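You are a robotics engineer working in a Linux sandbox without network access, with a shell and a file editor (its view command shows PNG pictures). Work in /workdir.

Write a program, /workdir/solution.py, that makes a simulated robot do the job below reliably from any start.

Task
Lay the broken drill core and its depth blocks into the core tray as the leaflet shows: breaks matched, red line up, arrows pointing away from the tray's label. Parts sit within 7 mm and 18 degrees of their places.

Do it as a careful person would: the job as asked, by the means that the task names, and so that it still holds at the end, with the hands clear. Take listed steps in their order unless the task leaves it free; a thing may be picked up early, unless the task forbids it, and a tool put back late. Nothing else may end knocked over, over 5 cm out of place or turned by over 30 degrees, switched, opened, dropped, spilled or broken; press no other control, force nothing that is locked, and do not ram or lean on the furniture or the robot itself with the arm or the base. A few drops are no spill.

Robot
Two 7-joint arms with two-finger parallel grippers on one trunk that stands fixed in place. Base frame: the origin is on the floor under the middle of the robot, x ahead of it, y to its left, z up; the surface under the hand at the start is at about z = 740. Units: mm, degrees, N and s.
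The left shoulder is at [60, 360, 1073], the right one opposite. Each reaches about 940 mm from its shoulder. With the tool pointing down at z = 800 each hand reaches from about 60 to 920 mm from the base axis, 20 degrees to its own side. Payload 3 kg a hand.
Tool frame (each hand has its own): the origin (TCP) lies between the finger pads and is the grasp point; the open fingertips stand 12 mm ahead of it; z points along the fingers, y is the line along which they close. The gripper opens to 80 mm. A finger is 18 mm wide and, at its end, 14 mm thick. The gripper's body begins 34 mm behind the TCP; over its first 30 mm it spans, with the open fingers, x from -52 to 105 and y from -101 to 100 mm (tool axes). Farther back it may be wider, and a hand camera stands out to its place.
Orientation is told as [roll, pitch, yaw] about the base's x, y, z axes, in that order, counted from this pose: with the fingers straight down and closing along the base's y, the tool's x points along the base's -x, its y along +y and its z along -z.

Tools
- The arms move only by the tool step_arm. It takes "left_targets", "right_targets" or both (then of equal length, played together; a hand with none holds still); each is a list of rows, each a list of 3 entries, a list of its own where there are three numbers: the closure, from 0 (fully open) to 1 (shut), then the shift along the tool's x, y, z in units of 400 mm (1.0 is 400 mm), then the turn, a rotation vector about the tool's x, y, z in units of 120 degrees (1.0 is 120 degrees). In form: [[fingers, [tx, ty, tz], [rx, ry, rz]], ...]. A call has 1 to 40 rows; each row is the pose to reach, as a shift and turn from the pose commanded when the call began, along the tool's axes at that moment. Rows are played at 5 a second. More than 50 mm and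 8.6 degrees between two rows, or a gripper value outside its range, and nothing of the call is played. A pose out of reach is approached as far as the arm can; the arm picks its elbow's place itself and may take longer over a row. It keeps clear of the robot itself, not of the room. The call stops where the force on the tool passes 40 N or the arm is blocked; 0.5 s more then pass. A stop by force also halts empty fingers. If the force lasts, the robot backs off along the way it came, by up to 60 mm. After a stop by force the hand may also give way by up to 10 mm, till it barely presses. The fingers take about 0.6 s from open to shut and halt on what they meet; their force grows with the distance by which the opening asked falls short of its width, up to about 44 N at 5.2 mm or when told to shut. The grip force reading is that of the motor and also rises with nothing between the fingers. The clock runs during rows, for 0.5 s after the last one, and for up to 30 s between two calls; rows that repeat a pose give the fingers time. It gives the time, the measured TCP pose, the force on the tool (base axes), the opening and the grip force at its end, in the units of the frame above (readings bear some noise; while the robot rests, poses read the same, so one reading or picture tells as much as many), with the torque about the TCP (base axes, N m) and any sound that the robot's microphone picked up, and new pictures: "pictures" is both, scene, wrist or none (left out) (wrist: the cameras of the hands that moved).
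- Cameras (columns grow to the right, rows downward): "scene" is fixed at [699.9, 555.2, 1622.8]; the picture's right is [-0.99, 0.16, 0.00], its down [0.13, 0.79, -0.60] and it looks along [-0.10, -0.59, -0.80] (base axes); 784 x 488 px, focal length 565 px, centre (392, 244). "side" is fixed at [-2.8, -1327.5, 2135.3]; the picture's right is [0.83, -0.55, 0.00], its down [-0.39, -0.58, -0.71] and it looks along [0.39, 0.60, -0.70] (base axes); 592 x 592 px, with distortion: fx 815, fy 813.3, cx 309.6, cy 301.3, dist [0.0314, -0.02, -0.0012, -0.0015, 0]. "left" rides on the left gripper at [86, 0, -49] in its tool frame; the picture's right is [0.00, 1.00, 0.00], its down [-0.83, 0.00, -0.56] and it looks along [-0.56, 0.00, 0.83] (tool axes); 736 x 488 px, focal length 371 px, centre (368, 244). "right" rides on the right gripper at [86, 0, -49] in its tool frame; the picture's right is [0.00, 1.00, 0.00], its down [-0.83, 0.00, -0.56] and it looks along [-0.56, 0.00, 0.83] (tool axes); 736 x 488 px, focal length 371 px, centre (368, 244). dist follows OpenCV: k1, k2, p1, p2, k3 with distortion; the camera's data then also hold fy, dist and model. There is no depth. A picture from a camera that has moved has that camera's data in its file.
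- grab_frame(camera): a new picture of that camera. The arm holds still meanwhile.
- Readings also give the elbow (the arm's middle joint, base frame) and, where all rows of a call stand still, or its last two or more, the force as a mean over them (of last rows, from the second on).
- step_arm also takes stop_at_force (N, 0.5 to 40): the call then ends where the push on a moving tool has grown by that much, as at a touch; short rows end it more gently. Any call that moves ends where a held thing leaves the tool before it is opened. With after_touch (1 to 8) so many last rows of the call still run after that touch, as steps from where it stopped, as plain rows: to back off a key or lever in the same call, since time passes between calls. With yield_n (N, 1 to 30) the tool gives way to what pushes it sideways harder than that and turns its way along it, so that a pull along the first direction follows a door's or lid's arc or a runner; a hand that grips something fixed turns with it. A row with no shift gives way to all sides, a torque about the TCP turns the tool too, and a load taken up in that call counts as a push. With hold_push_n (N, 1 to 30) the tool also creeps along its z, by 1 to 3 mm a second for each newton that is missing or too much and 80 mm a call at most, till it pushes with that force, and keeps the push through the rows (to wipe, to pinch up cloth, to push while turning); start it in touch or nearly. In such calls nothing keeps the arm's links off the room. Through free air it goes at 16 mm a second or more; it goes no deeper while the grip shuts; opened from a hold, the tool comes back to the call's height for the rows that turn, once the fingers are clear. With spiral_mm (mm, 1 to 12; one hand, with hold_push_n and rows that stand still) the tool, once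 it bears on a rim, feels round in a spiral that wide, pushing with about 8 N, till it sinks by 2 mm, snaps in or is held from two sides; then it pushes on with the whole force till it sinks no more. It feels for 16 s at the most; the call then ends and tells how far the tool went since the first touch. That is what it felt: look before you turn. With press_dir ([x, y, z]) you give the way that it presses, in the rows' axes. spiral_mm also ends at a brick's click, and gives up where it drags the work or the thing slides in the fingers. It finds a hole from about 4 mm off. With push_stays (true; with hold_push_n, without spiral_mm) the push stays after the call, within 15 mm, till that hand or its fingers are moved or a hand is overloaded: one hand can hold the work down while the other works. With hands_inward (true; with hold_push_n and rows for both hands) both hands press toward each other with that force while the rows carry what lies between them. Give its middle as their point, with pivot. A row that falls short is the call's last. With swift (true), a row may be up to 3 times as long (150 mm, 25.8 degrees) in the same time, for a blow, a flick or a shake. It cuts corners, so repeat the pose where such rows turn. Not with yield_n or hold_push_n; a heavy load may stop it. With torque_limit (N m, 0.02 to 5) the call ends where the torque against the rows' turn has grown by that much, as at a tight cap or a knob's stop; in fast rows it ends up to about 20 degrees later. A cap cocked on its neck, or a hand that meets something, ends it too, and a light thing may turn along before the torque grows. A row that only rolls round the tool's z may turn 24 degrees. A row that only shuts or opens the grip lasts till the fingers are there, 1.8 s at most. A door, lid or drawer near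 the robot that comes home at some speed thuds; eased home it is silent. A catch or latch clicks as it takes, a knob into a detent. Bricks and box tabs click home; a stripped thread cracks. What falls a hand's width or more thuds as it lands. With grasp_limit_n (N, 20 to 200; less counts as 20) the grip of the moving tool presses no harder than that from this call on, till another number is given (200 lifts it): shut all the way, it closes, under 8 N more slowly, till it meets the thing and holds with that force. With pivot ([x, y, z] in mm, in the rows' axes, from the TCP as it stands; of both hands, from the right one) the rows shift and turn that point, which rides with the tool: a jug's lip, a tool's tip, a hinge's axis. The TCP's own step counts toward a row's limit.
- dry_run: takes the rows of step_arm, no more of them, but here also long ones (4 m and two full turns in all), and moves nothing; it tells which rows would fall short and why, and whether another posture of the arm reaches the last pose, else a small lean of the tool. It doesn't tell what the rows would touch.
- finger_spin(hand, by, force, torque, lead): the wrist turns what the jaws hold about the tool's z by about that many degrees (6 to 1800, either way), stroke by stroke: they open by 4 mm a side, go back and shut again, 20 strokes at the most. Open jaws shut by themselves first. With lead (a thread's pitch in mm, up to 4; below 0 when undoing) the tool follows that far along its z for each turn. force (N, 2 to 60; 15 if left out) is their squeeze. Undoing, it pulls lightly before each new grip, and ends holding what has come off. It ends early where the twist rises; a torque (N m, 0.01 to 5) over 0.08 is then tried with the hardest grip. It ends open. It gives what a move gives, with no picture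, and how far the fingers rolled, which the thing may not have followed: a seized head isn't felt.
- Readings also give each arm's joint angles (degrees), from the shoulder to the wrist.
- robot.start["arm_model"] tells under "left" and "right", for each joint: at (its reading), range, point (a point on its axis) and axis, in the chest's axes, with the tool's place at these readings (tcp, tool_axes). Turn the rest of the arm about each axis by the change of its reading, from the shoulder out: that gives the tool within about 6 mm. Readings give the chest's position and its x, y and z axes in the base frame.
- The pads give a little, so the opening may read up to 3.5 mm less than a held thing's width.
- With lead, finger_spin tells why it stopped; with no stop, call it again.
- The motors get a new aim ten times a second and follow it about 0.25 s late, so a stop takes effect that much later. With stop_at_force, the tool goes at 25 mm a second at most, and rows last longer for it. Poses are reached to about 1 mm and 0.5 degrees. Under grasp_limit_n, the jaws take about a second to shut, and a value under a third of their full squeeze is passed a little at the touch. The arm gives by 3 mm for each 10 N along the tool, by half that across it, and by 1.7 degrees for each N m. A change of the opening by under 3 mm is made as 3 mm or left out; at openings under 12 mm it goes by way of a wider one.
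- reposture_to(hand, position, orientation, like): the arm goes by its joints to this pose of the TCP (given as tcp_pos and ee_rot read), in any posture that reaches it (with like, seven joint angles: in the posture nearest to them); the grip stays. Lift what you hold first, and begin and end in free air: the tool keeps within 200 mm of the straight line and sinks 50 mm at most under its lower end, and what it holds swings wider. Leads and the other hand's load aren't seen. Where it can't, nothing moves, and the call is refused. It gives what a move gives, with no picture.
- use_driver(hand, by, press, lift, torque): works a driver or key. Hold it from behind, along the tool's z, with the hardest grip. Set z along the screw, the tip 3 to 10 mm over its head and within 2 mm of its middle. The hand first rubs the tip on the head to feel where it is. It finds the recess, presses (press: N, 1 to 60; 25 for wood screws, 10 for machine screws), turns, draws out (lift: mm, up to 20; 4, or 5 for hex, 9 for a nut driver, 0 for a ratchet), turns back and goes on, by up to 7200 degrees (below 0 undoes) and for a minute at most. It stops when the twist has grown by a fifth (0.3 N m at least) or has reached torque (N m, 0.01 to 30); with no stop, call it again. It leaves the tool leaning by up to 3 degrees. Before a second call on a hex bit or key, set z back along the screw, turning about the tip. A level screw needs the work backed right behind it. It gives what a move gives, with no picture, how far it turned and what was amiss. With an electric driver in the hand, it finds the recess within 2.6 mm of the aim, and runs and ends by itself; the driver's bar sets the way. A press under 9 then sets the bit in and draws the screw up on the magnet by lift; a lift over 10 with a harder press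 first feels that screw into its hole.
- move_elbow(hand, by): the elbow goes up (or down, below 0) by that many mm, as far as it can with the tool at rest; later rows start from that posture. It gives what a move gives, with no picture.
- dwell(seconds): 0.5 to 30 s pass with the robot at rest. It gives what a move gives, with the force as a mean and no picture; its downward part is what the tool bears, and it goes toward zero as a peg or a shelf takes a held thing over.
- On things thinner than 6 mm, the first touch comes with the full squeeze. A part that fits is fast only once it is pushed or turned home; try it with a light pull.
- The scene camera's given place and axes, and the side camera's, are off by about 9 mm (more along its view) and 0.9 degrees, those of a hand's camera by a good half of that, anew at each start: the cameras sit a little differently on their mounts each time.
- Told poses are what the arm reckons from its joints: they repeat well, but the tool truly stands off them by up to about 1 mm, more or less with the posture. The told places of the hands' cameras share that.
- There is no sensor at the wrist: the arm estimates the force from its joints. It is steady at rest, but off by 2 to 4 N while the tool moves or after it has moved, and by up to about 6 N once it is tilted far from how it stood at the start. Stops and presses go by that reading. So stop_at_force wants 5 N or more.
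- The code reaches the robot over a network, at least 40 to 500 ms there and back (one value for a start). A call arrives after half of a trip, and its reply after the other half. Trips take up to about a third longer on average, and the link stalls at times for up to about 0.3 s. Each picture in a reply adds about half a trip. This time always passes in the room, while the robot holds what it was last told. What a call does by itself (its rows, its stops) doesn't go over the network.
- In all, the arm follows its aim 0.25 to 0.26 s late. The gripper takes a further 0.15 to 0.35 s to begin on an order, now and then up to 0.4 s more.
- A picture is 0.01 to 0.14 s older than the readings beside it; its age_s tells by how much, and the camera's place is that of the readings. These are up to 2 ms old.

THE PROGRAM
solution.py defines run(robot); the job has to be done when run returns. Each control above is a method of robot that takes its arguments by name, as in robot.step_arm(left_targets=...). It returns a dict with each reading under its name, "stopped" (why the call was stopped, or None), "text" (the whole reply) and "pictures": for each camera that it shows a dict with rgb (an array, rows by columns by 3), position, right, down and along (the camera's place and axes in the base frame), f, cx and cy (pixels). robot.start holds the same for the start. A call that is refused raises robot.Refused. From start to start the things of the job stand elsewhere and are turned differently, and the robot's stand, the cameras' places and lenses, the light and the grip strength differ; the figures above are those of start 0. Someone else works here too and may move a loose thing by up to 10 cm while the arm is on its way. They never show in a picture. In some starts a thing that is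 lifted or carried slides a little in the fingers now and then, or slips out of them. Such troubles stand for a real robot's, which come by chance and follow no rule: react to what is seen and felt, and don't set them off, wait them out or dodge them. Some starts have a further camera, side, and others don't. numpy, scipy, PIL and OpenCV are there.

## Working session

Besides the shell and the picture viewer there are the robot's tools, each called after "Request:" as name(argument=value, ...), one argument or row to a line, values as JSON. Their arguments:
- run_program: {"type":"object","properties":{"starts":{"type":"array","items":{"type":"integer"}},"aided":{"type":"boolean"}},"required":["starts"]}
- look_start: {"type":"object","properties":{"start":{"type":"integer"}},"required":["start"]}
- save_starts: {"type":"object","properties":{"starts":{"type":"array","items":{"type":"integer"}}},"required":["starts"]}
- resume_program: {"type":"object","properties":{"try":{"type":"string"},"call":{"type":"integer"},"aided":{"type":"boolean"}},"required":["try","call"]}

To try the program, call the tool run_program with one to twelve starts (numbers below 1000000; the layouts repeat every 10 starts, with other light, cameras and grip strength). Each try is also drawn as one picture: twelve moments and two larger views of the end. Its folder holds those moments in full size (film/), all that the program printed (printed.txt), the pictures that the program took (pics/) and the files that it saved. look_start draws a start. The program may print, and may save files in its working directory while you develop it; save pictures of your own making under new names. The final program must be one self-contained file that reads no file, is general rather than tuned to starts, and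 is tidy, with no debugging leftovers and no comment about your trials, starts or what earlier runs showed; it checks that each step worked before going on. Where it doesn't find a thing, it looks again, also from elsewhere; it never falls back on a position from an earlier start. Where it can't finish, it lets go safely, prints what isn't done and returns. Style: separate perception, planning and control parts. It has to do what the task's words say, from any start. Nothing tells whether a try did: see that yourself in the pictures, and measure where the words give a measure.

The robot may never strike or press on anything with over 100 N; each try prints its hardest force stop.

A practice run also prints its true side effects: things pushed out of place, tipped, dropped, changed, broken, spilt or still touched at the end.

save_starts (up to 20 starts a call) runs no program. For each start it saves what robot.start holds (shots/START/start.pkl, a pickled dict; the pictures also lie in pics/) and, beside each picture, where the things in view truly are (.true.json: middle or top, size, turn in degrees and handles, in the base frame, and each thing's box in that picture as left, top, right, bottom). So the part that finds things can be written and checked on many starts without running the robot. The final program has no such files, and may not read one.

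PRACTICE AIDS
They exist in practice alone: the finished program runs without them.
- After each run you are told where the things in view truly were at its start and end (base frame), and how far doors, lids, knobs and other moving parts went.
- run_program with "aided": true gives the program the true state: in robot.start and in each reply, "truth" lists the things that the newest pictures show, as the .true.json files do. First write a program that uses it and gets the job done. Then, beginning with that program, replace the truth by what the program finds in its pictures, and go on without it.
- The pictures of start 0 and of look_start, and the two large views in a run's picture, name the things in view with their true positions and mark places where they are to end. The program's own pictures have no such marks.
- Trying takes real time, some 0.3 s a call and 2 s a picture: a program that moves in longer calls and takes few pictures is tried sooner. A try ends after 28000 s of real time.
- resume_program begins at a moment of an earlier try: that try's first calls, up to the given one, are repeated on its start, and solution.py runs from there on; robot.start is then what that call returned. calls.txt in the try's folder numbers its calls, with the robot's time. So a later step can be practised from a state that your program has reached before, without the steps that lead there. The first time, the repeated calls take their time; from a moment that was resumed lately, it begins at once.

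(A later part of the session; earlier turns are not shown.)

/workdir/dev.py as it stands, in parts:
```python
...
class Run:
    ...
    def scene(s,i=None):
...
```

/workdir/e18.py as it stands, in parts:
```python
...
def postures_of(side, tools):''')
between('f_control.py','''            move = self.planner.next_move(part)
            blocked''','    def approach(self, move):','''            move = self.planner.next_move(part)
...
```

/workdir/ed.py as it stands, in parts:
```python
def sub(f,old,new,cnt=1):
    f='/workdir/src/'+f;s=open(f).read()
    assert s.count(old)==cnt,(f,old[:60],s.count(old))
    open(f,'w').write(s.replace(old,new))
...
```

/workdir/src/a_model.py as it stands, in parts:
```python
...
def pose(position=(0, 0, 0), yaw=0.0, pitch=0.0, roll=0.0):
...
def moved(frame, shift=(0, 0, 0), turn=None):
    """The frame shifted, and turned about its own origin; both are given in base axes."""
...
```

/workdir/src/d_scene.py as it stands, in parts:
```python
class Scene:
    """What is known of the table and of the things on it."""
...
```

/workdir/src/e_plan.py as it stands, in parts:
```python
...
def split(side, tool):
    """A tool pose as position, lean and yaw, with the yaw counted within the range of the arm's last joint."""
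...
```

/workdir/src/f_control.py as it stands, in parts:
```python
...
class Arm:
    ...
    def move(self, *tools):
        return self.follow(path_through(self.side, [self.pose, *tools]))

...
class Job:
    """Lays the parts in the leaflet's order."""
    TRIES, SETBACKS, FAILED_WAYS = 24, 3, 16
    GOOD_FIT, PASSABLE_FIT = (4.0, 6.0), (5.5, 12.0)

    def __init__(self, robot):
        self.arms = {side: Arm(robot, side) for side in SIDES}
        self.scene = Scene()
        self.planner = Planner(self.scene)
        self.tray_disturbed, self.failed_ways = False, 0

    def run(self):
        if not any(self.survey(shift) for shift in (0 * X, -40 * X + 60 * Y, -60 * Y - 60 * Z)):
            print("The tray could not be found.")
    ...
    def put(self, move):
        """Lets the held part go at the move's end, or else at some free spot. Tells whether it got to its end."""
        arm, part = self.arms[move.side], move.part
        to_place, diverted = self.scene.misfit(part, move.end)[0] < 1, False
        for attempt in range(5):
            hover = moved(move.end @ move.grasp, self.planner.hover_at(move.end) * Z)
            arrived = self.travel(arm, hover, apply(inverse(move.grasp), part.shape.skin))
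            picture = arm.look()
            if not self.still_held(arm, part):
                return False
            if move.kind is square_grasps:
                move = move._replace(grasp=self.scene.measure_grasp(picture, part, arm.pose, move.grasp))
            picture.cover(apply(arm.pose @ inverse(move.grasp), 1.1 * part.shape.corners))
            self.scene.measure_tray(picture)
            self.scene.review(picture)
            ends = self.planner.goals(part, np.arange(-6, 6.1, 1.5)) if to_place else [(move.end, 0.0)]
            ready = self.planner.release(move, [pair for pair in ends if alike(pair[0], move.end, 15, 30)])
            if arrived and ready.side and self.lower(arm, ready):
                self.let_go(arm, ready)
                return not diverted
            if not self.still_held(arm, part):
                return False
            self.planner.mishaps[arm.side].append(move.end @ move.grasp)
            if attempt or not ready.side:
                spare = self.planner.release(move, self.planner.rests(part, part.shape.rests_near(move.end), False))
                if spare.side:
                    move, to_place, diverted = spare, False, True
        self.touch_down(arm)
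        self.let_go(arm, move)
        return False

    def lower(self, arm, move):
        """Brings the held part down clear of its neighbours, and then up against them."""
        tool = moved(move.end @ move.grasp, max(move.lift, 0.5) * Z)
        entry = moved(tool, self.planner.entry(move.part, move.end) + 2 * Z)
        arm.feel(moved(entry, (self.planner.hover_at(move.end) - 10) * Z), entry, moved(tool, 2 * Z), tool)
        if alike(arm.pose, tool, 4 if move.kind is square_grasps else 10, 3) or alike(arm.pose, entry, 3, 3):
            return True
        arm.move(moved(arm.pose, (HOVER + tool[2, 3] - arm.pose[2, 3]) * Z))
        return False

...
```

```bash
cd /workdir && cat src/a_model.py
```

```text
"""Lay a broken drill core and its depth blocks into the core tray, as the leaflet shows.

Models      the shapes of the parts, the tray, the racks and the hand, and the leaflet's plan.
Perception  calibrates the hand cameras on the tray and fits those shapes to the pictures.
Planning    picks arm, grasp and, where needed, a spot to set a part down and take it anew.
Control     moves the arms, and checks each step by sight and by feel before the next.

Lengths are in mm, angles in degrees; poses are 4 x 4 matrices in the base frame.
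"""
import contextlib
import functools
import itertools
import operator
import zlib
from collections import namedtuple

import cv2
import numpy as np
from scipy import ndimage
from scipy.spatial import cKDTree
from scipy.spatial.transform import Rotation

# ======================================================================================
# Geometry
# ======================================================================================

X, Y, Z = np.eye(3)


def pose(position=(0, 0, 0), yaw=0.0, pitch=0.0, roll=0.0):
    cy, cp, cr = np.cos(np.radians([yaw, pitch, roll]))
    sy, sp, sr = np.sin(np.radians([yaw, pitch, roll]))
    return np.array([[cy * cp, cy * sp * sr - sy * cr, cy * sp * cr + sy * sr, position[0]],
                     [sy * cp, sy * sp * sr + cy * cr, sy * sp * cr - cy * sr, position[1]],
                     [-sp, cp * sr, cp * cr, position[2]],
                     [0.0, 0.0, 0.0, 1.0]])


def moved(frame, shift=(0, 0, 0), turn=None):
    """The frame shifted, and turned about its own origin; both are given in base axes."""
    result = frame.copy()
    result[..., :3, 3] += shift
    if turn is not None:
        result[..., :3, :3] = cv2.Rodrigues(np.radians(turn))[0] @ frame[..., :3, :3]
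    return result


def apply(frame, points):
    """Points of a frame (or of each in a stack of frames) in the frame's parent."""
    if frame.ndim == 2:
        return np.asarray(points) @ frame[:3, :3].T + frame[:3, 3]
    return np.asarray(points) @ frame[:, :3, :3].transpose(0, 2, 1) + frame[:, None, :3, 3]


def local(frame, points):
    return (np.asarray(points) - frame[:3, 3]) @ frame[:3, :3]


def inverse(frame):
    return np.linalg.inv(frame)


def norm(vectors):
    return np.linalg.norm(vectors, axis=-1)


def unit(vectors):
    return vectors / np.maximum(norm(vectors), 1e-9)[..., None]


def dot(first, second):
    return (first * second).sum(axis=-1)


def bearing(vectors, zero, quarter):
    """The angles of vectors, counted from one direction toward another at right angles to it."""
    return np.degrees(np.arctan2(dot(vectors, quarter), dot(vectors, zero)))


def tilt_of(frame):
    return np.degrees(np.arccos(np.clip(frame[..., 2, 2], -1, 1)))


def turn_of(frame):
    return Rotation.from_matrix(frame[..., :3, :3]).as_rotvec(degrees=True)


def angles_of(frame):
    """Yaw, pitch and roll, as pose() takes them."""
    return np.degrees([np.arctan2(frame[1, 0], frame[0, 0]), -np.arcsin(np.clip(frame[2, 0], -1, 1)),
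                       np.arctan2(frame[2, 1], frame[2, 2])])


def alike(frames, other, distance, angle):
    """Whether frames lie within a distance and an angle of another."""
    cosines = ((frames * other)[..., :3, :3].sum(axis=(-1, -2)) - 1) / 2
    return (norm((frames - other)[..., :3, 3]) < distance) & (cosines > np.cos(np.radians(angle)))


def wrapped(angle):
    return (angle + 180.0) % 360.0 - 180.0


def thinned(points, spacing):
    return np.unique((points / spacing).round() * spacing, axis=0)


def grid(*axes):
    return np.stack(np.meshgrid(*axes, indexing="ij"), axis=-1).astype(float)


# ======================================================================================
# Models
# ======================================================================================

def edge_points(start, end, outward, spacing):
    """Rows of (point, direction, outward normal) along a straight edge."""
    start, end = np.asarray(start, float), np.asarray(end, float)
    count = max(1, round(norm(end - start) / spacing))
    rows = np.empty((count, 3, 3))
    rows[:, 0] = start + np.outer((np.arange(count) + 0.5) / count, end - start)
    rows[:, 1], rows[:, 2] = unit(end - start), outward
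    return rows


class Prism:
    """An anticlockwise (y, z) profile drawn out along x, between the faces x = end + y tan(slant)."""
    CELL, BORDER = 0.5, 24

    def __init__(self, profile, ends, slants=(0, 0), spacing=4.0, smooth=False):
        self.profile, self.ends = np.array(profile, float), np.array(ends, float)
        self.slopes = np.tan(np.radians(slants))
        rims = [np.column_stack([end + slope * self.profile[:, 0], self.profile])
                for end, slope in zip(self.ends, self.slopes)]
        self.corners = np.concatenate(rims)
        self.faces = unit(np.array([[-1, self.slopes[0], 0], [1, -self.slopes[1], 0]]))
        sides = np.roll(self.profile, -1, axis=0) - self.profile
        normals = unit(np.column_stack([np.zeros(len(sides)), sides[:, 1], -sides[:, 0]]))
        edges = [edge_points(rim[i - 1], rim[i], normals[i - 1] + face, spacing)
                 for rim, face in zip(rims, self.faces) for i in range(len(rim))]
        if not smooth:
            edges += [edge_points(rims[0][i], rims[1][i], normals[i - 1] + normals[i], spacing)
                      for i in range(len(normals))]
        self.edges = np.concatenate(edges)
        self.origin = self.profile.min(axis=0) - self.BORDER
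        cells = grid(*(np.arange(low, high + self.BORDER, self.CELL)
                       for low, high in zip(self.origin, self.profile.max(axis=0))))
        outline = self.profile.astype(np.float32)
        self.section = -np.array([[cv2.pointPolygonTest(outline, cell, True) for cell in row]
                                  for row in cells.tolist()])

    def distance(self, points):
        """Signed distance of points from the surface, below 0 inside."""
        cells = (points[..., 1:] - self.origin) / self.CELL
        inside = np.clip(cells, 0, np.array(self.section.shape) - 1)
        across = ndimage.map_coordinates(self.section, np.moveaxis(inside, -1, 0), order=1)
        across += np.abs(cells - inside).max(axis=-1) * self.CELL
        along = (points @ self.faces.T - self.ends * self.faces[:, 0]).max(axis=-1)
        return np.where((across > 0) & (along > 0), np.hypot(across, along), np.maximum(across, along))


class Shape:
    """A rigid thing of one colour, put together from prisms.

    rests are the ways in which a part lies on a table, and outlines those among them that look different.
    stands are those in which it stands on end; leanings sample those in which something props it up.
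    """
    mark_edges, symmetries, rests, stands, most_turn = np.empty((0, 3, 3)), [pose()], [pose()], [], 100

    def __init__(self, colour, *prisms):
        self.colour, self.prisms = colour, prisms
        self.corners = np.concatenate([prism.corners for prism in prisms])
        self.low, self.high = self.corners.min(axis=0), self.corners.max(axis=0)

    def distance(self, points, limit):
        """Signed distance of points in the shape's frame, told up to a limit."""
        result = np.full(points.shape[:-1], float(limit))
        near = ((points > self.low - limit) & (points < self.high + limit)).all(axis=-1)
        if near.any():
            result[near] = np.min([prism.distance(points[near]) for prism in self.prisms], axis=0).clip(max=limit)
        return result

    def edges(self, eye):
        return np.concatenate([prism.edges for prism in self.prisms])

    def rests_near(self, frame):
        """The ways of lying into which one grasp can turn the shape from a pose, the nearest first."""
        turns = np.degrees(np.arccos(np.clip([rest[2, :3] @ frame[2, :3] for rest in self.rests], -1, 1)))
        return [self.rests[i] for i in np.argsort(turns) if turns[i] < turns.min() + self.most_turn]


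class Core(Shape):
    """A piece of core. Its arrow points along x and its red line faces z. It rests on one of its facets."""
    RADIUS, FACET = 18.0, 18
    LINE, ARROW_FOOT, ARROW_TIP, ARROW_WIDTH = 1.5, -7.0, 9.5, 8.0
    rests = [pose((0, 0, 18), roll=roll) for roll in range(-180, 180, FACET)]
    outlines, most_turn = [pose((0, 0, 18))], 42
    leanings = [pose((0, 0, z), pitch=pitch) for z, pitch in ((50, 0), (34, 25), (38, 50), (34, 80))]

    def __init__(self, colour, length, slants):
        around = np.radians(np.arange(0, 360, 10))
        ring = self.RADIUS * np.column_stack([np.cos(around), np.sin(around)])
        super().__init__(colour, Prism(ring, (-length / 2, length / 2), slants, smooth=True))
        self.length = length
        self.stands = [pose(abs(face[0]) * length / 2 * Z, pitch=90) @ pose(yaw=-bearing(face, X, Y))
                       for face in self.prisms[0].faces]
        self.skin = np.concatenate([self.corners[:36:3] * (1 - t) + self.corners[36::3] * t
                                    for t in np.linspace(0, 1, 7)])
        end, taper = length / 2 - 3, self.ARROW_WIDTH / (self.ARROW_TIP - self.ARROW_FOOT)
        half = [(-end, self.LINE), (self.ARROW_FOOT, self.LINE), (self.ARROW_FOOT, self.ARROW_WIDTH),
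                (self.ARROW_TIP - self.LINE / taper, self.LINE), (end, self.LINE)]
        self.mark_edges = np.concatenate([
            edge_points((x0, side * y0, 0), (x1, side * y1, 0),
                        unit(np.array([y0 - y1, side * (x1 - x0), 0])), 4.0 if y0 == y1 else 1.5)
            for (x0, y0), (x1, y1) in zip(half, half[1:]) for side in (1, -1)])
        top = grid(np.arange(-end, end, 1.5), np.arange(-6, 7, 1.5), [0]).reshape(-1, 3)
        spread = np.where(top[:, 0] > self.ARROW_FOOT, (self.ARROW_TIP - top[:, 0]) * taper, 0)
        self.mark = top[np.abs(top[:, 1]) < np.maximum(spread, 1)]
        for points in (self.mark, self.mark_edges[:, 0]):
            points[:, 2] = np.sqrt((self.RADIUS + 0.4) ** 2 - points[:, 1] ** 2)

    def edges(self, eye):
        towards = np.arctan2(eye[2], eye[1])
        aside = np.arccos(self.RADIUS / max(norm(eye[1:]), self.RADIUS))
        prism, flanks = self.prisms[0], []
        for angle in (towards - aside, towards + aside):
            normal = np.array([0, np.cos(angle), np.sin(angle)])
            start, end = (self.RADIUS * normal + x * X for x in prism.ends + prism.slopes * self.RADIUS * normal[1])
            flanks.append(edge_points(start, end, normal, 3.0))
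        return np.concatenate([prism.edges] + flanks)


class Block(Shape):
    """A depth block: thin along x, with its lower corners cut to fit a channel. Both faces bear the depth."""
    symmetries = [pose(), pose(yaw=180)]
    rests = [pose((0, 0, 20)), pose((0, 0, 20), roll=180), pose((0, 0, 10), pitch=90), pose((0, 0, 10), pitch=-90),
             *(pose((0, 0, z), roll=sign * roll) for z, roll in ((18.5, 90), (19.5, 46)) for sign in (1, -1))]
    outlines = rests[:3] + rests[4::2]
    leanings = [pose((0, 0, 26), 0, pitch, roll) for pitch in (0, 30, -30, 60, -60)
                for roll in range(0, 181, max(abs(pitch), 36))] + [pose((0, 0, 50), pitch=90)]

    def __init__(self, colour):
        profile = [(-7.4, -20), (7.4, -20), (18.1, -9), (18.1, 19.9), (-18.1, 19.9), (-18.1, -9)]
        super().__init__(colour, Prism(profile, (-9.8, 9.8), spacing=3.0))
        self.skin = np.concatenate([self.corners, self.prisms[0].edges[::3, 0]])


def box(low, high, spacing=8.0):
    return Prism([low[1:], (high[1], low[2]), high[1:], (low[1], high[2])], (low[0], high[0]), spacing=spacing)


def channelled(half_length, half_width, pitch, floor, rim=()):
    """A board with three channels along x. rim is the outer end of its top's profile."""
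    channel = [(20.5, floor + 12), (8.5, floor), (-8.5, floor), (-20.5, floor + 12)]
    rim = list(rim) or [(half_width, floor + 12)]
    top = [(middle + y, z) for middle in (pitch, 0, -pitch) for y, z in channel]
    profile = [(-half_width, 0), (half_width, 0)] + rim + top + [(-y, z) for y, z in reversed(rim)]
    return Prism(profile, (-half_length, half_length), spacing=14.0)


TABLE_HEIGHT, LEAFLET_HEIGHT, LEAFLET_SLOPE = 740.0, 290.0, 60.0

# The tray's frame lies on the table under its middle; x points away from the label.
TRAY_END, TRAY_PITCH, TRAY_FLOOR = 154.5, 58.0, 5.0
TRAY_WALLS = [box((x, -91, 0), (x + 5, 91, 32), 5) for x in (-TRAY_END - 5, TRAY_END)]
TRAY = Shape("tray", channelled(TRAY_END, 91, TRAY_PITCH, TRAY_FLOOR, [(91, 19.5), (87, 19.5), (87, 17)]), *TRAY_WALLS)
PLAIN_TRAY = Shape("tray", box((-TRAY_END, -91, 0), (TRAY_END, 91, 19.5)), *TRAY_WALLS)
LABEL = Shape("pale", box((-185, -91, 0), (-TRAY_END - 5, 91, 5)))
RACK_END, RACK_PITCH, RACK_FLOOR = 112.5, 68.0, 8.0
RACK = Shape("wood", channelled(RACK_END, 102, RACK_PITCH, RACK_FLOOR))

# The leaflet's steps: one channel each, filled from the label on. A part is given with the
# x of its middle in the tray; a core with its length and its breaks' slants.
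LEAFLET = [
    (TRAY_PITCH, [("yellow depth block", -142.5, Block("yellow")),
                  ("short laterite piece", -103.0, Core("laterite", 56.5, (0, 20))),
                  ("long laterite piece", -30.6, Core("laterite", 83.0, (20, -15))),
                  ("short sandstone piece", 38.0, Core("sandstone", 48.7, (-15, 25))),
                  ("long sandstone piece", 108.2, Core("sandstone", 86.5, (25, 0)))]),
    (0.0, [("green depth block", -142.5, Block("green")),
           ("long marl piece", -88.7, Core("marl", 84.2, (0, -24))),
           ("short marl piece", -17.5, Core("marl", 52.5, (-24, 14))),
           ("long limestone piece", 52.1, Core("pale", 80.5, (14, -20))),
           ("short limestone piece", 123.4, Core("pale", 56.5, (-20, 0)))]),
    (-TRAY_PITCH, [("red depth block", -142.5, Block("red")),
                   ("short basalt piece", -105.4, Core("basalt", 50.7, (0, 18))),
                   ("long basalt piece", -39.3, Core("basalt", 76.4, (18, -25))),
                   ("short granite piece", 25.8, Core("granite", 48.4, (-25, -8))),
                   ("long granite piece", 91.5, Core("granite", 76.6, (-8, 0))),
                   ("white depth block", 141.8, Block("pale"))]),
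]


def leaflet_stand(ends):
    """The room that a leaflet's sloping board and its stand take; y points away from the reader."""
    back = LEAFLET_HEIGHT / np.tan(np.radians(LEAFLET_SLOPE))
    return Shape("pale", Prism([(0, 0), (back, 0), (back, LEAFLET_HEIGHT)], ends))


def box_skin(low, high, spacing):
    points = grid(*(np.linspace(a, b, int(np.ceil((b - a) / spacing)) + 1) for a, b in zip(low, high))).reshape(-1, 3)
    return points[((points == low) | (points == high)).any(axis=1)]


# The robot. The boxes are given in the tool's frame, a finger's from its pad outward.
SIDES = {"left": 1, "right": -1}
CHEST = 1073 * Z
SHOULDERS = {side: CHEST + (60, 360 * sign, 0) for side, sign in SIDES.items()}
UPPER_ARM, FOREARM, FOREARM_ASIDE, WRIST_BEHIND, WRIST_ASIDE = 326.6, 392.8, 84.4, 207.0, 88.0
HOME_PLACE, HOME_JOINTS = (340, 430, 1060), (14, -49, 0, 162, 0, 67, 14)
FINGERS_DOWN = np.diag([-1.0, 1.0, -1.0, 1.0])
CAMERA_PLACE, CAMERA_AIM = np.array([86.0, 0.0, -49.0]), np.array([-0.41, 0.0, 0.91])
WIDE_OPEN, PAD_AHEAD, PAD_HALF_WIDTH, PALM_BEHIND = 80.0, 12.0, 9.0, 34.0
FINGER_BOXES = [((-9, 0, -7), (9, 14.5, 12), 5), ((-10, 4, -20), (10, 21, -12), 10),
                ((-11, 10, -34), (11, 27, -26), 11)]
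BODY_BOXES = [((-21, -94, -45), (21, 94, -34), 12), ((-23, -101, -100), (23, 101, -45), 16),
              ((-32, -45, -126), (32, 45, -50), 22), ((-53, -16, -85), (107, 16, -38), 16)]


class Hand:
    """Points on the hand's skin, spaced more or less widely."""

    def __init__(self, coarseness):
        self.finger, self.body = (np.concatenate([box_skin(low, high, coarseness * step) for low, high, step in boxes])
                                  for boxes in (FINGER_BOXES, BODY_BOXES))

    def fingers(self, openings):
        finger = self.finger + np.multiply.outer(openings, Y[None] / 2)
        return np.concatenate([finger, finger * [1, -1, 1]], axis=-2)


HAND, ROUGH_HAND, HAND_CORNERS = Hand(1), Hand(1.7), Hand(100)


def tool_pose(position, yaw=0.0, pitch=0.0):
    return pose(position, yaw, pitch) @ FINGERS_DOWN


def tool_at(model, joints):
    """The tool's pose at some joint angles, by the robot's own model of an arm."""
    chain, tool = pose(CHEST), pose(model["tcp"])
    tool[:3, :3] = np.transpose(model["tool_axes"])
    for axis, point, change in zip(model["axis"], model["point"], joints - model["at"]):
        chain = chain @ moved(pose(point), turn=np.multiply(axis, change)) @ inverse(pose(point))
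    return chain @ tool


class Thing:
    """A shape, and where it was last seen (None where that isn't known)."""

    def __init__(self, shape, frame=None):
        self.shape, self.pose = shape, frame

    def distance(self, points, limit):
        return self.shape.distance(local(self.pose, points), limit)


class Part(Thing):
    """A thing with a place in the tray's frame. While it is missing, clues are the poses where it may be."""

    def __init__(self, name, shape, place):
        super().__init__(shape)
        self.name, self.place = name, place
        self.held, self.clues = False, []

    @property
    def can_roll(self):
        return isinstance(self.shape, Core) and abs(self.pose[2, 0]) < 0.05

    def lose(self):
        self.pose, self.clues = None, [self.pose]
```

```bash
cd /workdir && cat src/redo.py src/only.py src/laidonly.py mkres.py mk.sh ed.py; cat src/debug.py
```

```text
_REDO=[{'long laterite piece'},{'yellow depth block','short granite piece'}]
_misfit=Scene.misfit
def _m(s,p,frame=None):
    if _REDO and p.held: _REDO[0].discard(p.name)
    r=_misfit(s,p,frame)
    return (max(r[0],8.),r[1]) if frame is None and _REDO and p.name in _REDO[0] else r
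Scene.misfit=_m
_jr=Job.run
def _r(j):
    _jr(j);_REDO.pop(0);Job.survey=lambda *a:True;_jr(j)
Job.run=_r

_undone=Job.undone
Job.undone=lambda s:[p for p in _undone(s) if p.name in('short sandstone piece',)]
_wrap(Arm,'feel',lambda a,r,*t:a.pose[0,3]>850 and log('   feel',_t(a.pose),'aim',[x[:3,3] for x in t],'F',np.array(_S['last'][a.side+'_wrist_force'])))
_wrap(Planner,'take_rake',_move('plan'));_wrap(Planner,'fetch_rake',_move('plan'))

_rakes=Planner.rakes
Planner.rakes=lambda s,p:[r for r in _rakes(s,p) if 'laterite' in r.name]
_take=Planner.take_rake
Planner.take_rake=lambda s,p:NO_MOVE if s.scene.misfit(s.scene.parts[2])[0]<12 else _take(s,p)
Job.undone=lambda s:[p for p in _undone(s) if p in s.scene.parts[:4]]
"""python mkres.py RUN CALL extra.py -> solution.py that restores the scene of that moment (dev only)"""
from dev import *
import base64
R=Run(sys.argv[1]);i=R.idx(int(sys.argv[2]))
nxt=R.looks[min(i+1,len(R.looks)-1)]['scene']
def plain(o):
    if isinstance(o,np.ndarray): return ('ARR',o.dtype.str,o.shape,o.tobytes())
    if isinstance(o,dict): return {k:plain(v) for k,v in o.items()}
    if isinstance(o,(list,tuple)): return [plain(v) for v in o]
    if isinstance(o,np.generic): return o.item()
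    return o
blob=base64.b85encode(zlib.compress(pickle.dumps(plain(dict(survey=R.d['survey'],scene=nxt,cams=R.d['cams']))))).decode()
open('src/restore.py','w').write('''

import base64
def _unplain(o):
    if isinstance(o,tuple): return np.frombuffer(o[3],o[1]).reshape(o[2]).copy()
    if isinstance(o,dict): return {k:_unplain(v) for k,v in o.items()}
    if isinstance(o,list): return [_unplain(v) for v in o]
    return o
def _restore(j,shift):
    D=_unplain(pickle.loads(zlib.decompress(base64.b85decode(%r))))
    j.arms['left'].robot.start.setdefault('arm_model',{'left': {'at': [1.23, -5.77, 0.22, 131.94, 0.04, 53.86, 1.47], 'range': [[-164.0, 164.0], [-99.0, 99.0], [-164.0, 164.0], [6.0, 174.0], [-164.0, 164.0], [-33.0, 179.0], [-209.0, 119.0]], 'point': [[60.0, 360.0, 0.0], [60.0, 360.0, 0.0], [28.2, 360.7, 314.4], [110.3, 358.6, 322.7], [468.8, 349.6, 162.7], [468.8, 349.6, 162.7], [556.8, 347.4, 55.7]], 'axis': [[0.0, 0.0, -1.0], [0.0215, 0.9998, 0.0], [0.1006, -0.0022, -0.9949], [0.0252, 0.9997, 0.0004], [-0.8071, 0.0201, 0.5901], [0.0248, 0.9997, -0.0002], [0.0004, 0.0002, 1.0]], 'slides': [False, False, False, False, False, False, False], 'tcp': [556.7, 347.4, -44.3], 'tool_axes': [[-1.0, -0.0009, 0.0004], [-0.0009, 1.0, -0.0002], [-0.0004, -0.0002, -1.0]]}, 'right': {'at': [23.09, 10.28, 3.02, 115.12, -0.71, 54.62, 26.46], 'range': [[-164.0, 164.0], [-99.0, 99.0], [-164.0, 164.0], [6.0, 174.0], [-164.0, 164.0], [-33.0, 179.0], [-209.0, 119.0]], 'point': [[60.0, -360.0, 0.0], [60.0, -360.0, 0.0], [111.9, -337.9, 310.9], [184.7, -302.1, 296.2], [508.3, -142.3, 141.2], [508.3, -142.3, 141.2], [587.1, -103.2, 34.2]], 'axis': [[0.0, 0.0, 1.0], [-0.3921, 0.9199, 0.0], [0.1641, 0.0699, 0.984], [-0.4392, 0.8983, 0.0094], [0.7301, 0.363, -0.579], [-0.4456, 0.8952, -0.0007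], [0.0002, -0.0006, -1.0]], 'slides': [False, False, False, False, False, False, False], 'tcp': [587.1, -103.2, -65.8], 'tool_axes': [[-1.0, 0.0, -0.0002], [0.0, 1.0, -0.0006], [0.0002, -0.0006, -1.0]]}})
    v,d,S=D['survey'],D['scene'],j.scene
    for k,a in j.arms.items(): a.camera.__dict__.update(D['cams'][k])
    S.tray.pose=d['tray'];S.height=v['tray'][2,3];S.racks=[Thing(RACK,r) for r in d['racks']];S.bare=v['bare'].copy();S.clutter=cKDTree(v['obst'])
    if v['leaflet']: S.leaflet=Thing(leaflet_stand(v['leaflet'][0]),v['leaflet'][1])
    for p,T,h in zip(S.parts,d['parts'],d['held']):p.pose=T;p.held=h
    S.find_outline();_S['survey']=v
    return True
Job.survey=_restore
'''%blob)
os.system('./mk.sh src/debug.py src/restore.py '+' '.join(sys.argv[3:]))
#!/usr/bin/env bash
cd /workdir; cat src/[a-z]_*.py "$@" > solution.py; python -m pyflakes solution.py 2>/dev/null | head; python -c "import ast;ast.parse(open('solution.py').read())"; wc -l solution.py
def sub(f,old,new,cnt=1):
    f='/workdir/src/'+f;s=open(f).read()
    assert s.count(old)==cnt,(f,old[:60],s.count(old))
    open(f,'w').write(s.replace(old,new))
def between(f,a,b,new):
    f='/workdir/src/'+f;s=open(f).read()
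    assert s.count(a)==1,(f,a,s.count(a))
    i=s.index(a);j=s.index(b,i+1) if b else len(s)
    open(f,'w').write(s[:i]+new+s[j:])


import pickle,time,traceback,copy
np.set_printoptions(precision=1,suppress=True,linewidth=200)
_LOG=open('log.txt','w');_S=dict(clock=0,n=0,job=None,truth={},looks=[],t0=time.time())
def log(*a): print('%3d %5.0f'%(_S['n'],_S['clock']),*a,file=_LOG,flush=True)
def _d(T): return 'None' if T is None else '%s%s'%(T[:3,3],angles_of(T))
def _t(T): return '%s yaw %.0f tilt %.0f lean %.0f'%(T[:3,3],angles_of(T@FINGERS_DOWN)[0],np.degrees(np.arccos(-T[2,2].clip(-1,1))),np.degrees(np.arcsin(T[2,1])))
def _snap(S): return dict(tray=S.tray.pose,racks=[r.pose for r in S.racks],parts=[p.pose for p in S.parts],held=[p.held for p in S.parts])
class _Robot:
    def __init__(s,r): s.r,s.start,s.Refused=r,r.start,r.Refused
    def __getattr__(s,name):
        def call(**k):
            try: o=getattr(s.r,name)(**k)
            except s.Refused as e: log('   REFUSED',name,str(e)[:200]);raise
            _S['n']+=1;_S['clock']=o.get('clock',_S['clock']);_S['last']=o
            if o.get('truth'): _S['truth']={t['name']:t for t in (o['truth']['things'] if isinstance(o['truth'],dict) else o['truth'])}
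            _S.setdefault('all',{}).update(_S['truth'])
            extra=[l for l in o['text'].split('\n') if l and not l.startswith(('clock','left_','right_','chest','left joints','right joints','taken','stops so far','stopped'))]
            if extra or o['stopped']: log('   !',str(o['stopped'])[:90],str(extra)[:200])
            for k in SIDES: _S['q5']=max(_S.get('q5',0),abs(o.get(k+'_joint angles',[0]*7)[4]))
            if _S['n']==900: raise RuntimeError('dev cap on calls')
            return o
        return call
def _wrap(cls,name,after=None,before=None):
    f=getattr(cls,name)
    def g(self,*a,**k):
        b=before(self,*a) if before else None
        t=time.time();r=f(self,*a,**k);_S['dt']=time.time()-t;_S['b']=b
        if after: after(self,r,*a)
        return r
    setattr(cls,name,g)
def _err(part,T):
    t=_S['truth'].get(part.name)
    if t is None or T is None: return ''
    c=apply(T,(part.shape.low+part.shape.high)/2)
    return 'ERR %s %.0f'%(c-t['centre'],wrapped(2*(angles_of(T)[0]-t['yaw']))/2)+(' tilt %s'%t['tilt'] if t.get('tilt') else '')
def _look(a,p):
    o=_S['last'];sh={k:v for k,v in o['pictures'][a.side].items() if k!='rgb'}
    _S['looks'].append(dict(n=_S['n'],side=a.side,tool=a.pose,gap=a.gap,shot=sh,covers=list(p.covers),scene=_snap(_S['job'].scene),truth=_S['truth']))
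_wrap(Arm,'look',_look)
_wrap(Arm,'unflip',lambda a,r:log('   UNFLIP',a.side,a.joints))
_wrap(Arm,'reposture',lambda a,r,*k:(abs(_S['b'][4])>60 or abs(_S['b'][2])>60 or abs(_S['last'][a.side+'_joint angles'][2])>20) and log('   unwind',a.side,_S['b'],_S['last'][a.side+'_joint angles']),lambda a,*k:_S['last'].get(a.side+'_joint angles',[0]*7))
_wrap(Arm,'follow',lambda a,r,path:r or log('   short',a.side,_t(a.pose),'aim',_t(path[-1]),'q',np.round(_S['last'][a.side+'_joint angles'])))
_wrap(Arm,'grip',lambda a,r,o:log('   grip',a.side[0],round(o),'gap',a.gap,_t(a.pose),'F',np.array(_S['last'][a.side+'_wrist_force'])))
def _survey(j,r,*a):
    S=j.scene;log('survey',r,_d(S.tray.pose),len(S.racks),'racks, leaflet',S.leaflet and (inverse(S.tray.pose)@S.leaflet.pose)[:3,3],'missing',[p.name for p in S.parts if p.pose is None],'%.0fs'%_S['dt'])
    if r: _S['survey']=dict(_snap(S),bare=S.bare.copy(),obst=S.clutter.data,leaflet=S.leaflet and (S.leaflet.shape.prisms[0].ends,S.leaflet.pose))
_wrap(Job,'survey',_survey)
_wrap(Job,'lay',before=lambda j,p:log('LAY',p.name,_d(p.pose)))
_wrap(Job,'search',lambda j,r,p:log('  SEARCHED',p.name,r))
_wrap(Job,'inspect',before=lambda j:log('INSPECT'))
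def _move(tag):
    def f(pl,m,*a):
        if not m.side: return log(' ',tag,'NO MOVE')
        if tag=='plan' or m.cost>8: log(' ',tag,m.part.name,m.side,'%.1f'%m.cost,m.kind.__name__[:5],'open %.0f lift %.1f'%(m.opening,m.lift),'GOAL' if pl.scene.misfit(m.part,m.end)[0]<1 else 'REST '+_d(m.end),'%.1fs'%_S['dt'])
    return f
for _n,_g in(('next_move','plan'),('refined','refined'),('release','release')): _wrap(Planner,_n,_move(_g))
_wrap(Planner,'route',lambda p,r,*a:(r is None or _S['dt']>2) and log('  route',r is not None,'%.1fs'%_S['dt'],_t(a[1]),'->',_t(a[2])))
def _measure(S,r,pic,p):
    near=S.misfit(p)[0]<25
    log('   measure',p.name,('PLACE '+_d(min((inverse(q)@p.pose for q in S.places(p)),key=lambda T:norm(turn_of(T))))) if near else _d(p.pose),_err(p,p.pose),'scores',np.array(_S['scores'])*10)
_wrap(Scene,'measure',_measure,lambda *a:_S.update(scores=[]))
for _n in('fit_lying','best_fit'): _wrap(Scene,_n,lambda S,r,*a:_S.setdefault('scores',[]).append(r.score))
_wrap(Scene,'measure_grasp',lambda S,r,pic,p,tool,g:log('   hold',_d(g@inverse(r)),_err(p,tool@inverse(r))))
_wrap(Scene,'measure_tray',lambda S,r,pic:log('   tray',True,_d(S.tray.pose)))
def _review(S,r,*a):
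    for p,T in zip(S.parts,_S['rb']):
        if (T is None)!=(p.pose is None): log('   LOST' if p.pose is None else '   FOUND',p.name,_d(p.pose),_err(p,p.pose))
_wrap(Scene,'review',_review,lambda S,*a:_S.update(rb=[p.pose for p in S.parts]))
_wrap(Job,'__init__',lambda j,r,*a:_S.update(job=j))
_run=run
def run(robot):
    try: _run(_Robot(robot))
    except Exception: log(traceback.format_exc());raise
    finally:
        import resource
        j=_S['job'];log('END real %.0fs cpu %.0fs %d MB'%(time.time()-_S['t0'],time.process_time(),resource.getrusage(0).ru_maxrss/1024),'worst seen',np.max([j.scene.misfit(p) for p in j.scene.parts],axis=0),'max q5',_S.get('q5'))
        pickle.dump(dict(looks=_S['looks'],survey=_S.get('survey'),end=_snap(j.scene),cams={s:a.camera.__dict__ for s,a in j.arms.items()}),open('state.pkl','wb'))
```

```bash
cd /workdir && cp -r src src_bak9 && cat > e20.py <<'EOF'
from ed import *
sub('f_control.py','''    GOOD_FIT, PASSABLE_FIT = (4.0, 6.0), (5.5, 12.0)
''','''    GOOD_FIT, PASSABLE_FIT = (4.0, 6.0), (5.5, 12.0)
    NUDGES = (0.0, -1.3, 1.3)
''')
sub('f_control.py','''        for attempt in range(5):
            hover =''','''        for attempt, nudge in enumerate(2 * self.NUDGES, start=1):
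            hover =''')
sub('f_control.py','self.lower(arm, ready):','self.lower(arm, ready, nudge):')
sub('f_control.py','if attempt or not ready.side:','if attempt >= len(self.NUDGES) or not ready.side:')
sub('f_control.py','''    def lower(self, arm, move):
        """Brings the held part down clear of its neighbours, and then up against them."""
        tool = moved(move.end @ move.grasp, max(move.lift, 0.5) * Z)
        entry = moved(tool, self.planner.entry(move.part, move.end) + 2 * Z)
''','''    def lower(self, arm, move, nudge):
        """Brings the held part down clear of its neighbours, nudged along the tray, and then up against them."""
        tool = moved(move.end @ move.grasp, max(move.lift, 0.5) * Z)
        entry = moved(tool, self.planner.entry(move.part, move.end) + nudge * self.scene.tray.pose[:3, 0] + 2 * Z)
''')
EOF
python e20.py && cat > src/redo.py <<'EOF'

_REDO=[{'yellow depth block'},{'white depth block','green depth block'}]
_misfit=Scene.misfit
def _m(s,p,frame=None):
    if _REDO and p.held: _REDO[0].discard(p.name)
    r=_misfit(s,p,frame)
    return (max(r[0],8.),r[1]) if frame is None and _REDO and p.name in _REDO[0] else r
Scene.misfit=_m
_jr=Job.run
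def _r(j):
    _jr(j);_REDO.pop(0);Job.survey=lambda *a:True;_jr(j)
Job.run=_r
EOF
python mkres.py 033_start76 332 src/redo.py; awk 'length>120' src/[a-z]_*.py
```

```text
2155 solution.py
```

Request:
resume_program(
  try="033_start76",
  call=334,
)

```text
start 76: the program ran to its end; ended at 1008 s after 103 calls; force stops 1, the hardest at 40 N; side effects: none; picture: runs/049_start76/film.png
truly, at the start (base frame, mm): yellow depth block middle [586.0, -280.0, 760.0], turned -35.0 degrees; short laterite piece middle [893.0, -456.0, 758.0], turned 47.0 degrees; long laterite piece middle [642.0, 342.0, 758.0], turned -17.0 degrees; short sandstone piece middle [568.0, -101.0, 758.0], turned -13.0 degrees; long sandstone piece middle [700.0, -519.0, 766.0], turned -90.0 degrees; green depth block middle [589.0, -8.0, 760.0], turned -93.0 degrees; long marl piece middle [544.0, 90.0, 758.0], turned 98.0 degrees; short marl piece middle [768.0, -539.0, 766.0], turned -90.0 degrees; long limestone piece middle [549.0, -422.0, 758.0], turned 168.0 degrees; short limestone piece middle [543.0, 222.0, 758.0], turned 178.0 degrees; red depth block middle [529.0, -261.0, 760.0], turned 28.0 degrees; short basalt piece middle [700.0, -397.0, 766.0], turned -90.0 degrees; long basalt piece middle [700.0, 106.0, 766.0], turned -90.0 degrees; short granite piece middle [802.0, 342.0, 758.0], turned -107.0 degrees; long granite piece middle [612.0, -605.0, 758.0], turned 164.0 degrees; white depth block middle [541.0, -173.0, 760.0], turned 146.0 degrees
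truly, at the end (base frame, mm): yellow depth block middle [773.0, -19.0, 765.0], turned 89.0 degrees; short laterite piece middle [773.0, -61.0, 763.0], turned -91.0 degrees; long laterite piece middle [773.0, -128.0, 763.0], turned -90.0 degrees; short sandstone piece middle [773.0, -198.0, 763.0], turned -90.0 degrees; long sandstone piece middle [774.0, -264.0, 763.0], turned -90.0 degrees; green depth block middle [716.0, -18.0, 765.0], turned 90.0 degrees; long marl piece middle [715.0, -76.0, 763.0], turned -90.0 degrees; short marl piece middle [715.0, -140.0, 763.0], turned -90.0 degrees; long limestone piece middle [716.0, -213.0, 763.0], turned -90.0 degrees; short limestone piece middle [715.0, -279.0, 763.0], turned -89.0 degrees; red depth block middle [658.0, -17.0, 765.0], turned -90.0 degrees; short basalt piece middle [657.0, -57.0, 763.0], turned -90.0 degrees; long basalt piece middle [657.0, -122.0, 763.0], turned -90.0 degrees; short granite piece middle [658.0, -181.0, 763.0], turned -90.0 degrees; long granite piece middle [657.0, -251.0, 763.0], turned -90.0 degrees; white depth block middle [658.0, -302.0, 765.0], turned -90.0 degrees
Done: all parts are seen within 1.9 mm and 3.9 degrees of their places.
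Done: all parts are seen within 2.5 mm and 4.1 degrees of their places.
```

```bash
cd /workdir && grep -E "LAY|plan|short |!|grip|INSPECT" runs/049_start76/log.txt | grep -v measure | cut -c1-210 | head -50
```

```text
  0     0   SEARCHED short laterite piece True
  0     0   SEARCHED short sandstone piece True
  0     0   SEARCHED short marl piece True
  0     0   SEARCHED short limestone piece True
  0     0   SEARCHED short basalt piece True
  0     0   SEARCHED short granite piece True
  0     0 LAY yellow depth block [773.4 -17.5 764.9][89.8  0.  -0. ]
  0     0   plan green depth block left 2.7 squar open 44 lift 0.0 REST [540.  -40.  759.9][ 0. -0.  0.] 2.1s
  5   788    grip l 0 gap 36.5 [715.9 -16.4 777.2] yaw -90 tilt 0 lean 0 F [-1.1 -1.   2.9]
 10   800    grip l 44 gap 44.5 [540.  -39.6 773.1] yaw 0 tilt 2 lean -0 F [-0.4 -1.8  0.4]
 12   801   plan yellow depth block right 3.0 skew_ open 53 lift 0.0 REST [ 552.  -124.   759.9][180.   0.  -0.] 0.7s
 21   825    grip r 0 gap 36.5 [772.7 -17.3 776.2] yaw 91 tilt 8 lean -8 F [1.1 0.1 3.1]
 27   838    grip r 53 gap 53.4 [ 551.6 -126.1  771.8] yaw -180 tilt 8 lean -8 F [0.4 1.4 2.8]
 29   840   plan yellow depth block right 5.2 squar open 44 lift 0.0 GOAL 0.1s
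 34   855    grip r 0 gap 35.8 [ 552.7 -122.3  780.9] yaw 0 tilt 0 lean 0 F [-0.5  1.6  3.5]
 38   864    ! stopped in row 9 (right hand): the force on the tool changed by as much as was asked; the  []
 39   866    short right [773.  -17.3 821.5] yaw 90 tilt 1 lean -0 aim [773.  -18.4 787.5] yaw 90 tilt 1 lean -0 q [ 26.  67.   0.  49.  -2.  64. -63.]
 45   876    grip r 44 gap 43.8 [773.4 -18.5 787.3] yaw 89 tilt 0 lean -0 F [0.  2.5 2.8]
 47   878 LAY green depth block [539.4 -39.6 759.9][0.7 0.  0. ]
 47   878   plan green depth block left 0.4 squar open 44 lift 0.0 GOAL 0.1s
 54   899    grip l 0 gap 36.5 [539.7 -39.5 771.7] yaw 1 tilt 0 lean 0 F [-0.4 -1.8  0.4]
 59   911    grip l 44 gap 44.5 [715.6 -18.  777.9] yaw -90 tilt 2 lean 0 F [ 0.7 -2.3  2.8]
 61   913 INSPECT
 68   930   SEARCHED short laterite piece True
 68   930   SEARCHED short sandstone piece True
 68   930   SEARCHED short marl piece True
 68   930   SEARCHED short limestone piece True
 68   930   SEARCHED short basalt piece True
 68   930   SEARCHED short granite piece True
 68   930 LAY green depth block [716.1 -17.6 764.9][-88.2  -0.    0. ]
 68   930   plan green depth block left 0.4 squar open 44 lift 0.0 GOAL 0.0s
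 76   952    grip l 0 gap 36.5 [715.8 -16.  777.7] yaw -91 tilt 5 lean 0 F [-0.3 -0.4  1. ]
 81   961    ! stopped in row 1 (left hand): the force on the tool passed its limit at 40 N (the readings []
 82   962    grip l 44 gap 44.5 [715.9 -17.8 777.9] yaw -90 tilt 5 lean -0 F [ 0.7 -0.1  0.4]
 84   964 LAY white depth block [ 657.4 -302.1  764.9][-90.   0.   0.]
 84   964   plan white depth block right 0.4 squar open 44 lift 0.0 GOAL 0.0s
 90   981    grip r 0 gap 36.5 [ 657.2 -301.9  777.8] yaw 90 tilt 0 lean 0 F [0.8 2.  2.9]
 95   991    grip r 44 gap 44.5 [ 657.9 -301.9  777.8] yaw 90 tilt 1 lean -1 F [2.7 1.1 2.8]
 97   993 INSPECT
```

```bash
cd /workdir && awk '$1>=76 && $1<=84' runs/049_start76/log.txt | cut -c1-330; ls runs/049_start76; wc -l runs/049_start76/calls.txt; sed -n '408,420p' runs/049_start76/calls.txt | cut -c1-400
```

```text
 76   952    grip l 0 gap 36.5 [715.8 -16.  777.7] yaw -91 tilt 5 lean 0 F [-0.3 -0.4  1. ]
 79   955    hold [-0.9  0.   0.9][ 0.1 -0.6 -0. ] 
 79   955    tray True [ 715.5 -159.1  739.9][-90.1  -0.    0.1]
 81   961    ! stopped in row 1 (left hand): the force on the tool passed its limit at 40 N (the readings []
 82   962    grip l 44 gap 44.5 [715.9 -17.8 777.9] yaw -90 tilt 5 lean -0 F [ 0.7 -0.1  0.4]
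 84   964    measure green depth block PLACE [1.1 0.8 0.1][-0.3  0.  -0.1]  scores [ 8.8  8.8 13.8]
 84   964   SEARCHED green depth block True
 84   964 LAY white depth block [ 657.4 -302.1  764.9][-90.   0.   0.]
 84   964   SEARCHED white depth block True
 84   964   plan white depth block right 0.4 squar open 44 lift 0.0 GOAL 0.0s
calls.txt
film
film.png
log.txt
pics
printed.txt
solution.py
state.pkl
437 runs/049_start76/calls.txt
408 945.6 s grab_frame
409 949.7 s step_arm
410 951.6 s step_arm
411 953.4 s step_arm
412 954.9 s step_arm
413 955.1 s grab_frame
414 959.4 s step_arm
415 960.6 s step_arm
416 962.1 s step_arm
417 963.9 s step_arm
418 964.1 s grab_frame
419 969.9 s step_arm
420 971.0 s reposture_to
```

```bash
cd /workdir && cat > solution.py <<'EOF'
def run(robot):
    def show(o):
        print([l for l in o["text"].split("\n") if l and not l.startswith(("right_","chest"))])
    show(robot.start)
    for _ in range(2):
        show(robot.step_arm(left_targets=[[1.0,[0,0,0],[0,0,0]]]*4))
EOF
```

```text
(no output)
```

Request:
resume_program(
  try="049_start76",
  call=414,
)

```text
start 76: the program ran to its end; ended at 963 s after 2 calls; force stops 0; side effects: cr block1 is still touched; picture: runs/050_start76/film.png
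truly, at the start (base frame, mm): yellow depth block middle [586.0, -280.0, 760.0], turned -35.0 degrees; short laterite piece middle [893.0, -456.0, 758.0], turned 47.0 degrees; long laterite piece middle [642.0, 342.0, 758.0], turned -17.0 degrees; short sandstone piece middle [568.0, -101.0, 758.0], turned -13.0 degrees; long sandstone piece middle [700.0, -519.0, 766.0], turned -90.0 degrees; green depth block middle [589.0, -8.0, 760.0], turned -93.0 degrees; long marl piece middle [544.0, 90.0, 758.0], turned 98.0 degrees; short marl piece middle [768.0, -539.0, 766.0], turned -90.0 degrees; long limestone piece middle [549.0, -422.0, 758.0], turned 168.0 degrees; short limestone piece middle [543.0, 222.0, 758.0], turned 178.0 degrees; red depth block middle [529.0, -261.0, 760.0], turned 28.0 degrees; short basalt piece middle [700.0, -397.0, 766.0], turned -90.0 degrees; long basalt piece middle [700.0, 106.0, 766.0], turned -90.0 degrees; short granite piece middle [802.0, 342.0, 758.0], turned -107.0 degrees; long granite piece middle [612.0, -605.0, 758.0], turned 164.0 degrees; white depth block middle [541.0, -173.0, 760.0], turned 146.0 degrees
truly, at the end (base frame, mm): yellow depth block middle [773.0, -19.0, 765.0], turned 89.0 degrees; short laterite piece middle [773.0, -61.0, 763.0], turned -91.0 degrees; long laterite piece middle [773.0, -128.0, 763.0], turned -90.0 degrees; short sandstone piece middle [773.0, -198.0, 763.0], turned -90.0 degrees; long sandstone piece middle [774.0, -264.0, 763.0], turned -90.0 degrees; green depth block middle [716.0, -18.0, 765.0], turned 90.0 degrees; long marl piece middle [715.0, -76.0, 763.0], turned -90.0 degrees; short marl piece middle [715.0, -140.0, 763.0], turned -90.0 degrees; long limestone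 piece middle [716.0, -213.0, 763.0], turned -90.0 degrees; short limestone piece middle [715.0, -279.0, 763.0], turned -89.0 degrees; red depth block middle [658.0, -17.0, 765.0], turned -90.0 degrees; short basalt piece middle [657.0, -57.0, 763.0], turned -90.0 degrees; long basalt piece middle [657.0, -122.0, 763.0], turned -90.0 degrees; short granite piece middle [658.0, -181.0, 763.0], turned -90.0 degrees; long granite piece middle [657.0, -251.0, 763.0], turned -90.0 degrees; white depth block middle [657.0, -302.0, 765.0], turned -90.0 degrees
['clock: 959.4', 'left_tcp_pos: [716.2, -18.0, 777.7]', 'left_ee_rot: [-0.2, -4.5, -90.1]', 'left_wrist_force: [0.5, 0.7, 3.1]', 'left_ft_torque: [-0.12, 0.26, 0.05]', 'left_finger_gap: 36.5', 'left_grasp_force: 24.2', 'left_joint angles: [25.7, 59.5, 5.1, 70.4, -0.4, 48.2, -61.6]', 'left_elbow: [340.1, 216.9, 1163.0]', "left joints allow a turn about the tool's z of: [160.0, -200.0]"]
['clock: 960.9', 'left_tcp_pos: [716.3, -18.0, 777.7]', 'left_ee_rot: [-0.2, -4.5, -90.1]', 'left_wrist_force: [1.2, 0.3, 3.2]', 'left_mean force: [0.84, 0.46, 3.23]', 'left_ft_torque: [-0.12, 0.29, 0.04]', 'left_finger_gap: 36.5', 'left_grasp_force: 23.8', 'left_joint angles: [25.7, 59.5, 5.1, 70.4, -0.4, 48.2, -61.6]', 'left_elbow: [340.1, 216.9, 1163.0]', "left joints allow a turn about the tool's z of: [160.0, -200.0]"]
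['clock: 962.5', 'left_tcp_pos: [716.3, -18.0, 777.7]', 'left_ee_rot: [-0.2, -4.5, -90.1]', 'left_wrist_force: [1.0, 0.4, 3.5]', 'left_mean force: [1.03, 0.38, 3.35]', 'left_ft_torque: [-0.14, 0.26, 0.05]', 'left_finger_gap: 36.5', 'left_grasp_force: 23.9', 'left_joint angles: [25.7, 59.5, 5.1, 70.4, -0.4, 48.2, -61.6]', 'left_elbow: [340.1, 216.9, 1163.0]', "left joints allow a turn about the tool's z of: [160.0, -200.0]"]
```

```bash
cd /workdir && cat > solution.py <<'EOF'
def run(robot):
    def show(o):
        print([l for l in o["text"].split("\n") if l and not l.startswith(("right_","chest"))])
    show(robot.start)
EOF
```

```text
(no output)
```

Request:
resume_program(
  try="049_start76",
  call=415,
)

```text
start 76: the program ran to its end; ended at 961 s after 0 calls; force stops 1, the hardest at 40 N; side effects: none; picture: runs/051_start76/film.png
truly, at the start (base frame, mm): yellow depth block middle [586.0, -280.0, 760.0], turned -35.0 degrees; short laterite piece middle [893.0, -456.0, 758.0], turned 47.0 degrees; long laterite piece middle [642.0, 342.0, 758.0], turned -17.0 degrees; short sandstone piece middle [568.0, -101.0, 758.0], turned -13.0 degrees; long sandstone piece middle [700.0, -519.0, 766.0], turned -90.0 degrees; green depth block middle [589.0, -8.0, 760.0], turned -93.0 degrees; long marl piece middle [544.0, 90.0, 758.0], turned 98.0 degrees; short marl piece middle [768.0, -539.0, 766.0], turned -90.0 degrees; long limestone piece middle [549.0, -422.0, 758.0], turned 168.0 degrees; short limestone piece middle [543.0, 222.0, 758.0], turned 178.0 degrees; red depth block middle [529.0, -261.0, 760.0], turned 28.0 degrees; short basalt piece middle [700.0, -397.0, 766.0], turned -90.0 degrees; long basalt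 piece middle [700.0, 106.0, 766.0], turned -90.0 degrees; short granite piece middle [802.0, 342.0, 758.0], turned -107.0 degrees; long granite piece middle [612.0, -605.0, 758.0], turned 164.0 degrees; white depth block middle [541.0, -173.0, 760.0], turned 146.0 degrees
truly, at the end (base frame, mm): yellow depth block middle [773.0, -19.0, 765.0], turned 89.0 degrees; short laterite piece middle [773.0, -61.0, 763.0], turned -91.0 degrees; long laterite piece middle [773.0, -128.0, 763.0], turned -90.0 degrees; short sandstone piece middle [773.0, -198.0, 763.0], turned -90.0 degrees; long sandstone piece middle [774.0, -264.0, 763.0], turned -90.0 degrees; green depth block middle [716.0, -18.0, 765.0], turned 90.0 degrees; long marl piece middle [715.0, -76.0, 763.0], turned -90.0 degrees; short marl piece middle [715.0, -140.0, 763.0], turned -90.0 degrees; long limestone piece middle [716.0, -213.0, 763.0], turned -90.0 degrees; short limestone piece middle [715.0, -279.0, 763.0], turned -89.0 degrees; red depth block middle [658.0, -17.0, 765.0], turned -90.0 degrees; short basalt piece middle [657.0, -57.0, 763.0], turned -90.0 degrees; long basalt piece middle [657.0, -122.0, 763.0], turned -90.0 degrees; short granite piece middle [658.0, -181.0, 763.0], turned -90.0 degrees; long granite piece middle [657.0, -251.0, 763.0], turned -90.0 degrees; white depth block middle [657.0, -302.0, 765.0], turned -90.0 degrees
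['clock: 960.6', 'left_tcp_pos: [715.9, -17.9, 777.6]', 'left_ee_rot: [-0.2, -4.5, -90.1]', 'left_wrist_force: [0.8, 0.0, 0.2]', 'left_mean force: [-0.17, 0.95, 4.54]', 'left_ft_torque: [-0.01, 0.19, 0.04]', 'left_finger_gap: 44.5', 'left_grasp_force: 0.0', 'left_joint angles: [25.7, 59.4, 5.1, 70.6, -0.4, 48.1, -61.6]', 'left_elbow: [340.0, 217.0, 1163.1]', "left joints allow a turn about the tool's z of: [160.0, -200.0]", 'stops so far: 1, the hardest at 40 N', 'stopped in row 1 (left hand): the force on the tool passed its limit at 40 N (the readings are from after the stop); the commanded pose is now the measured one']
```

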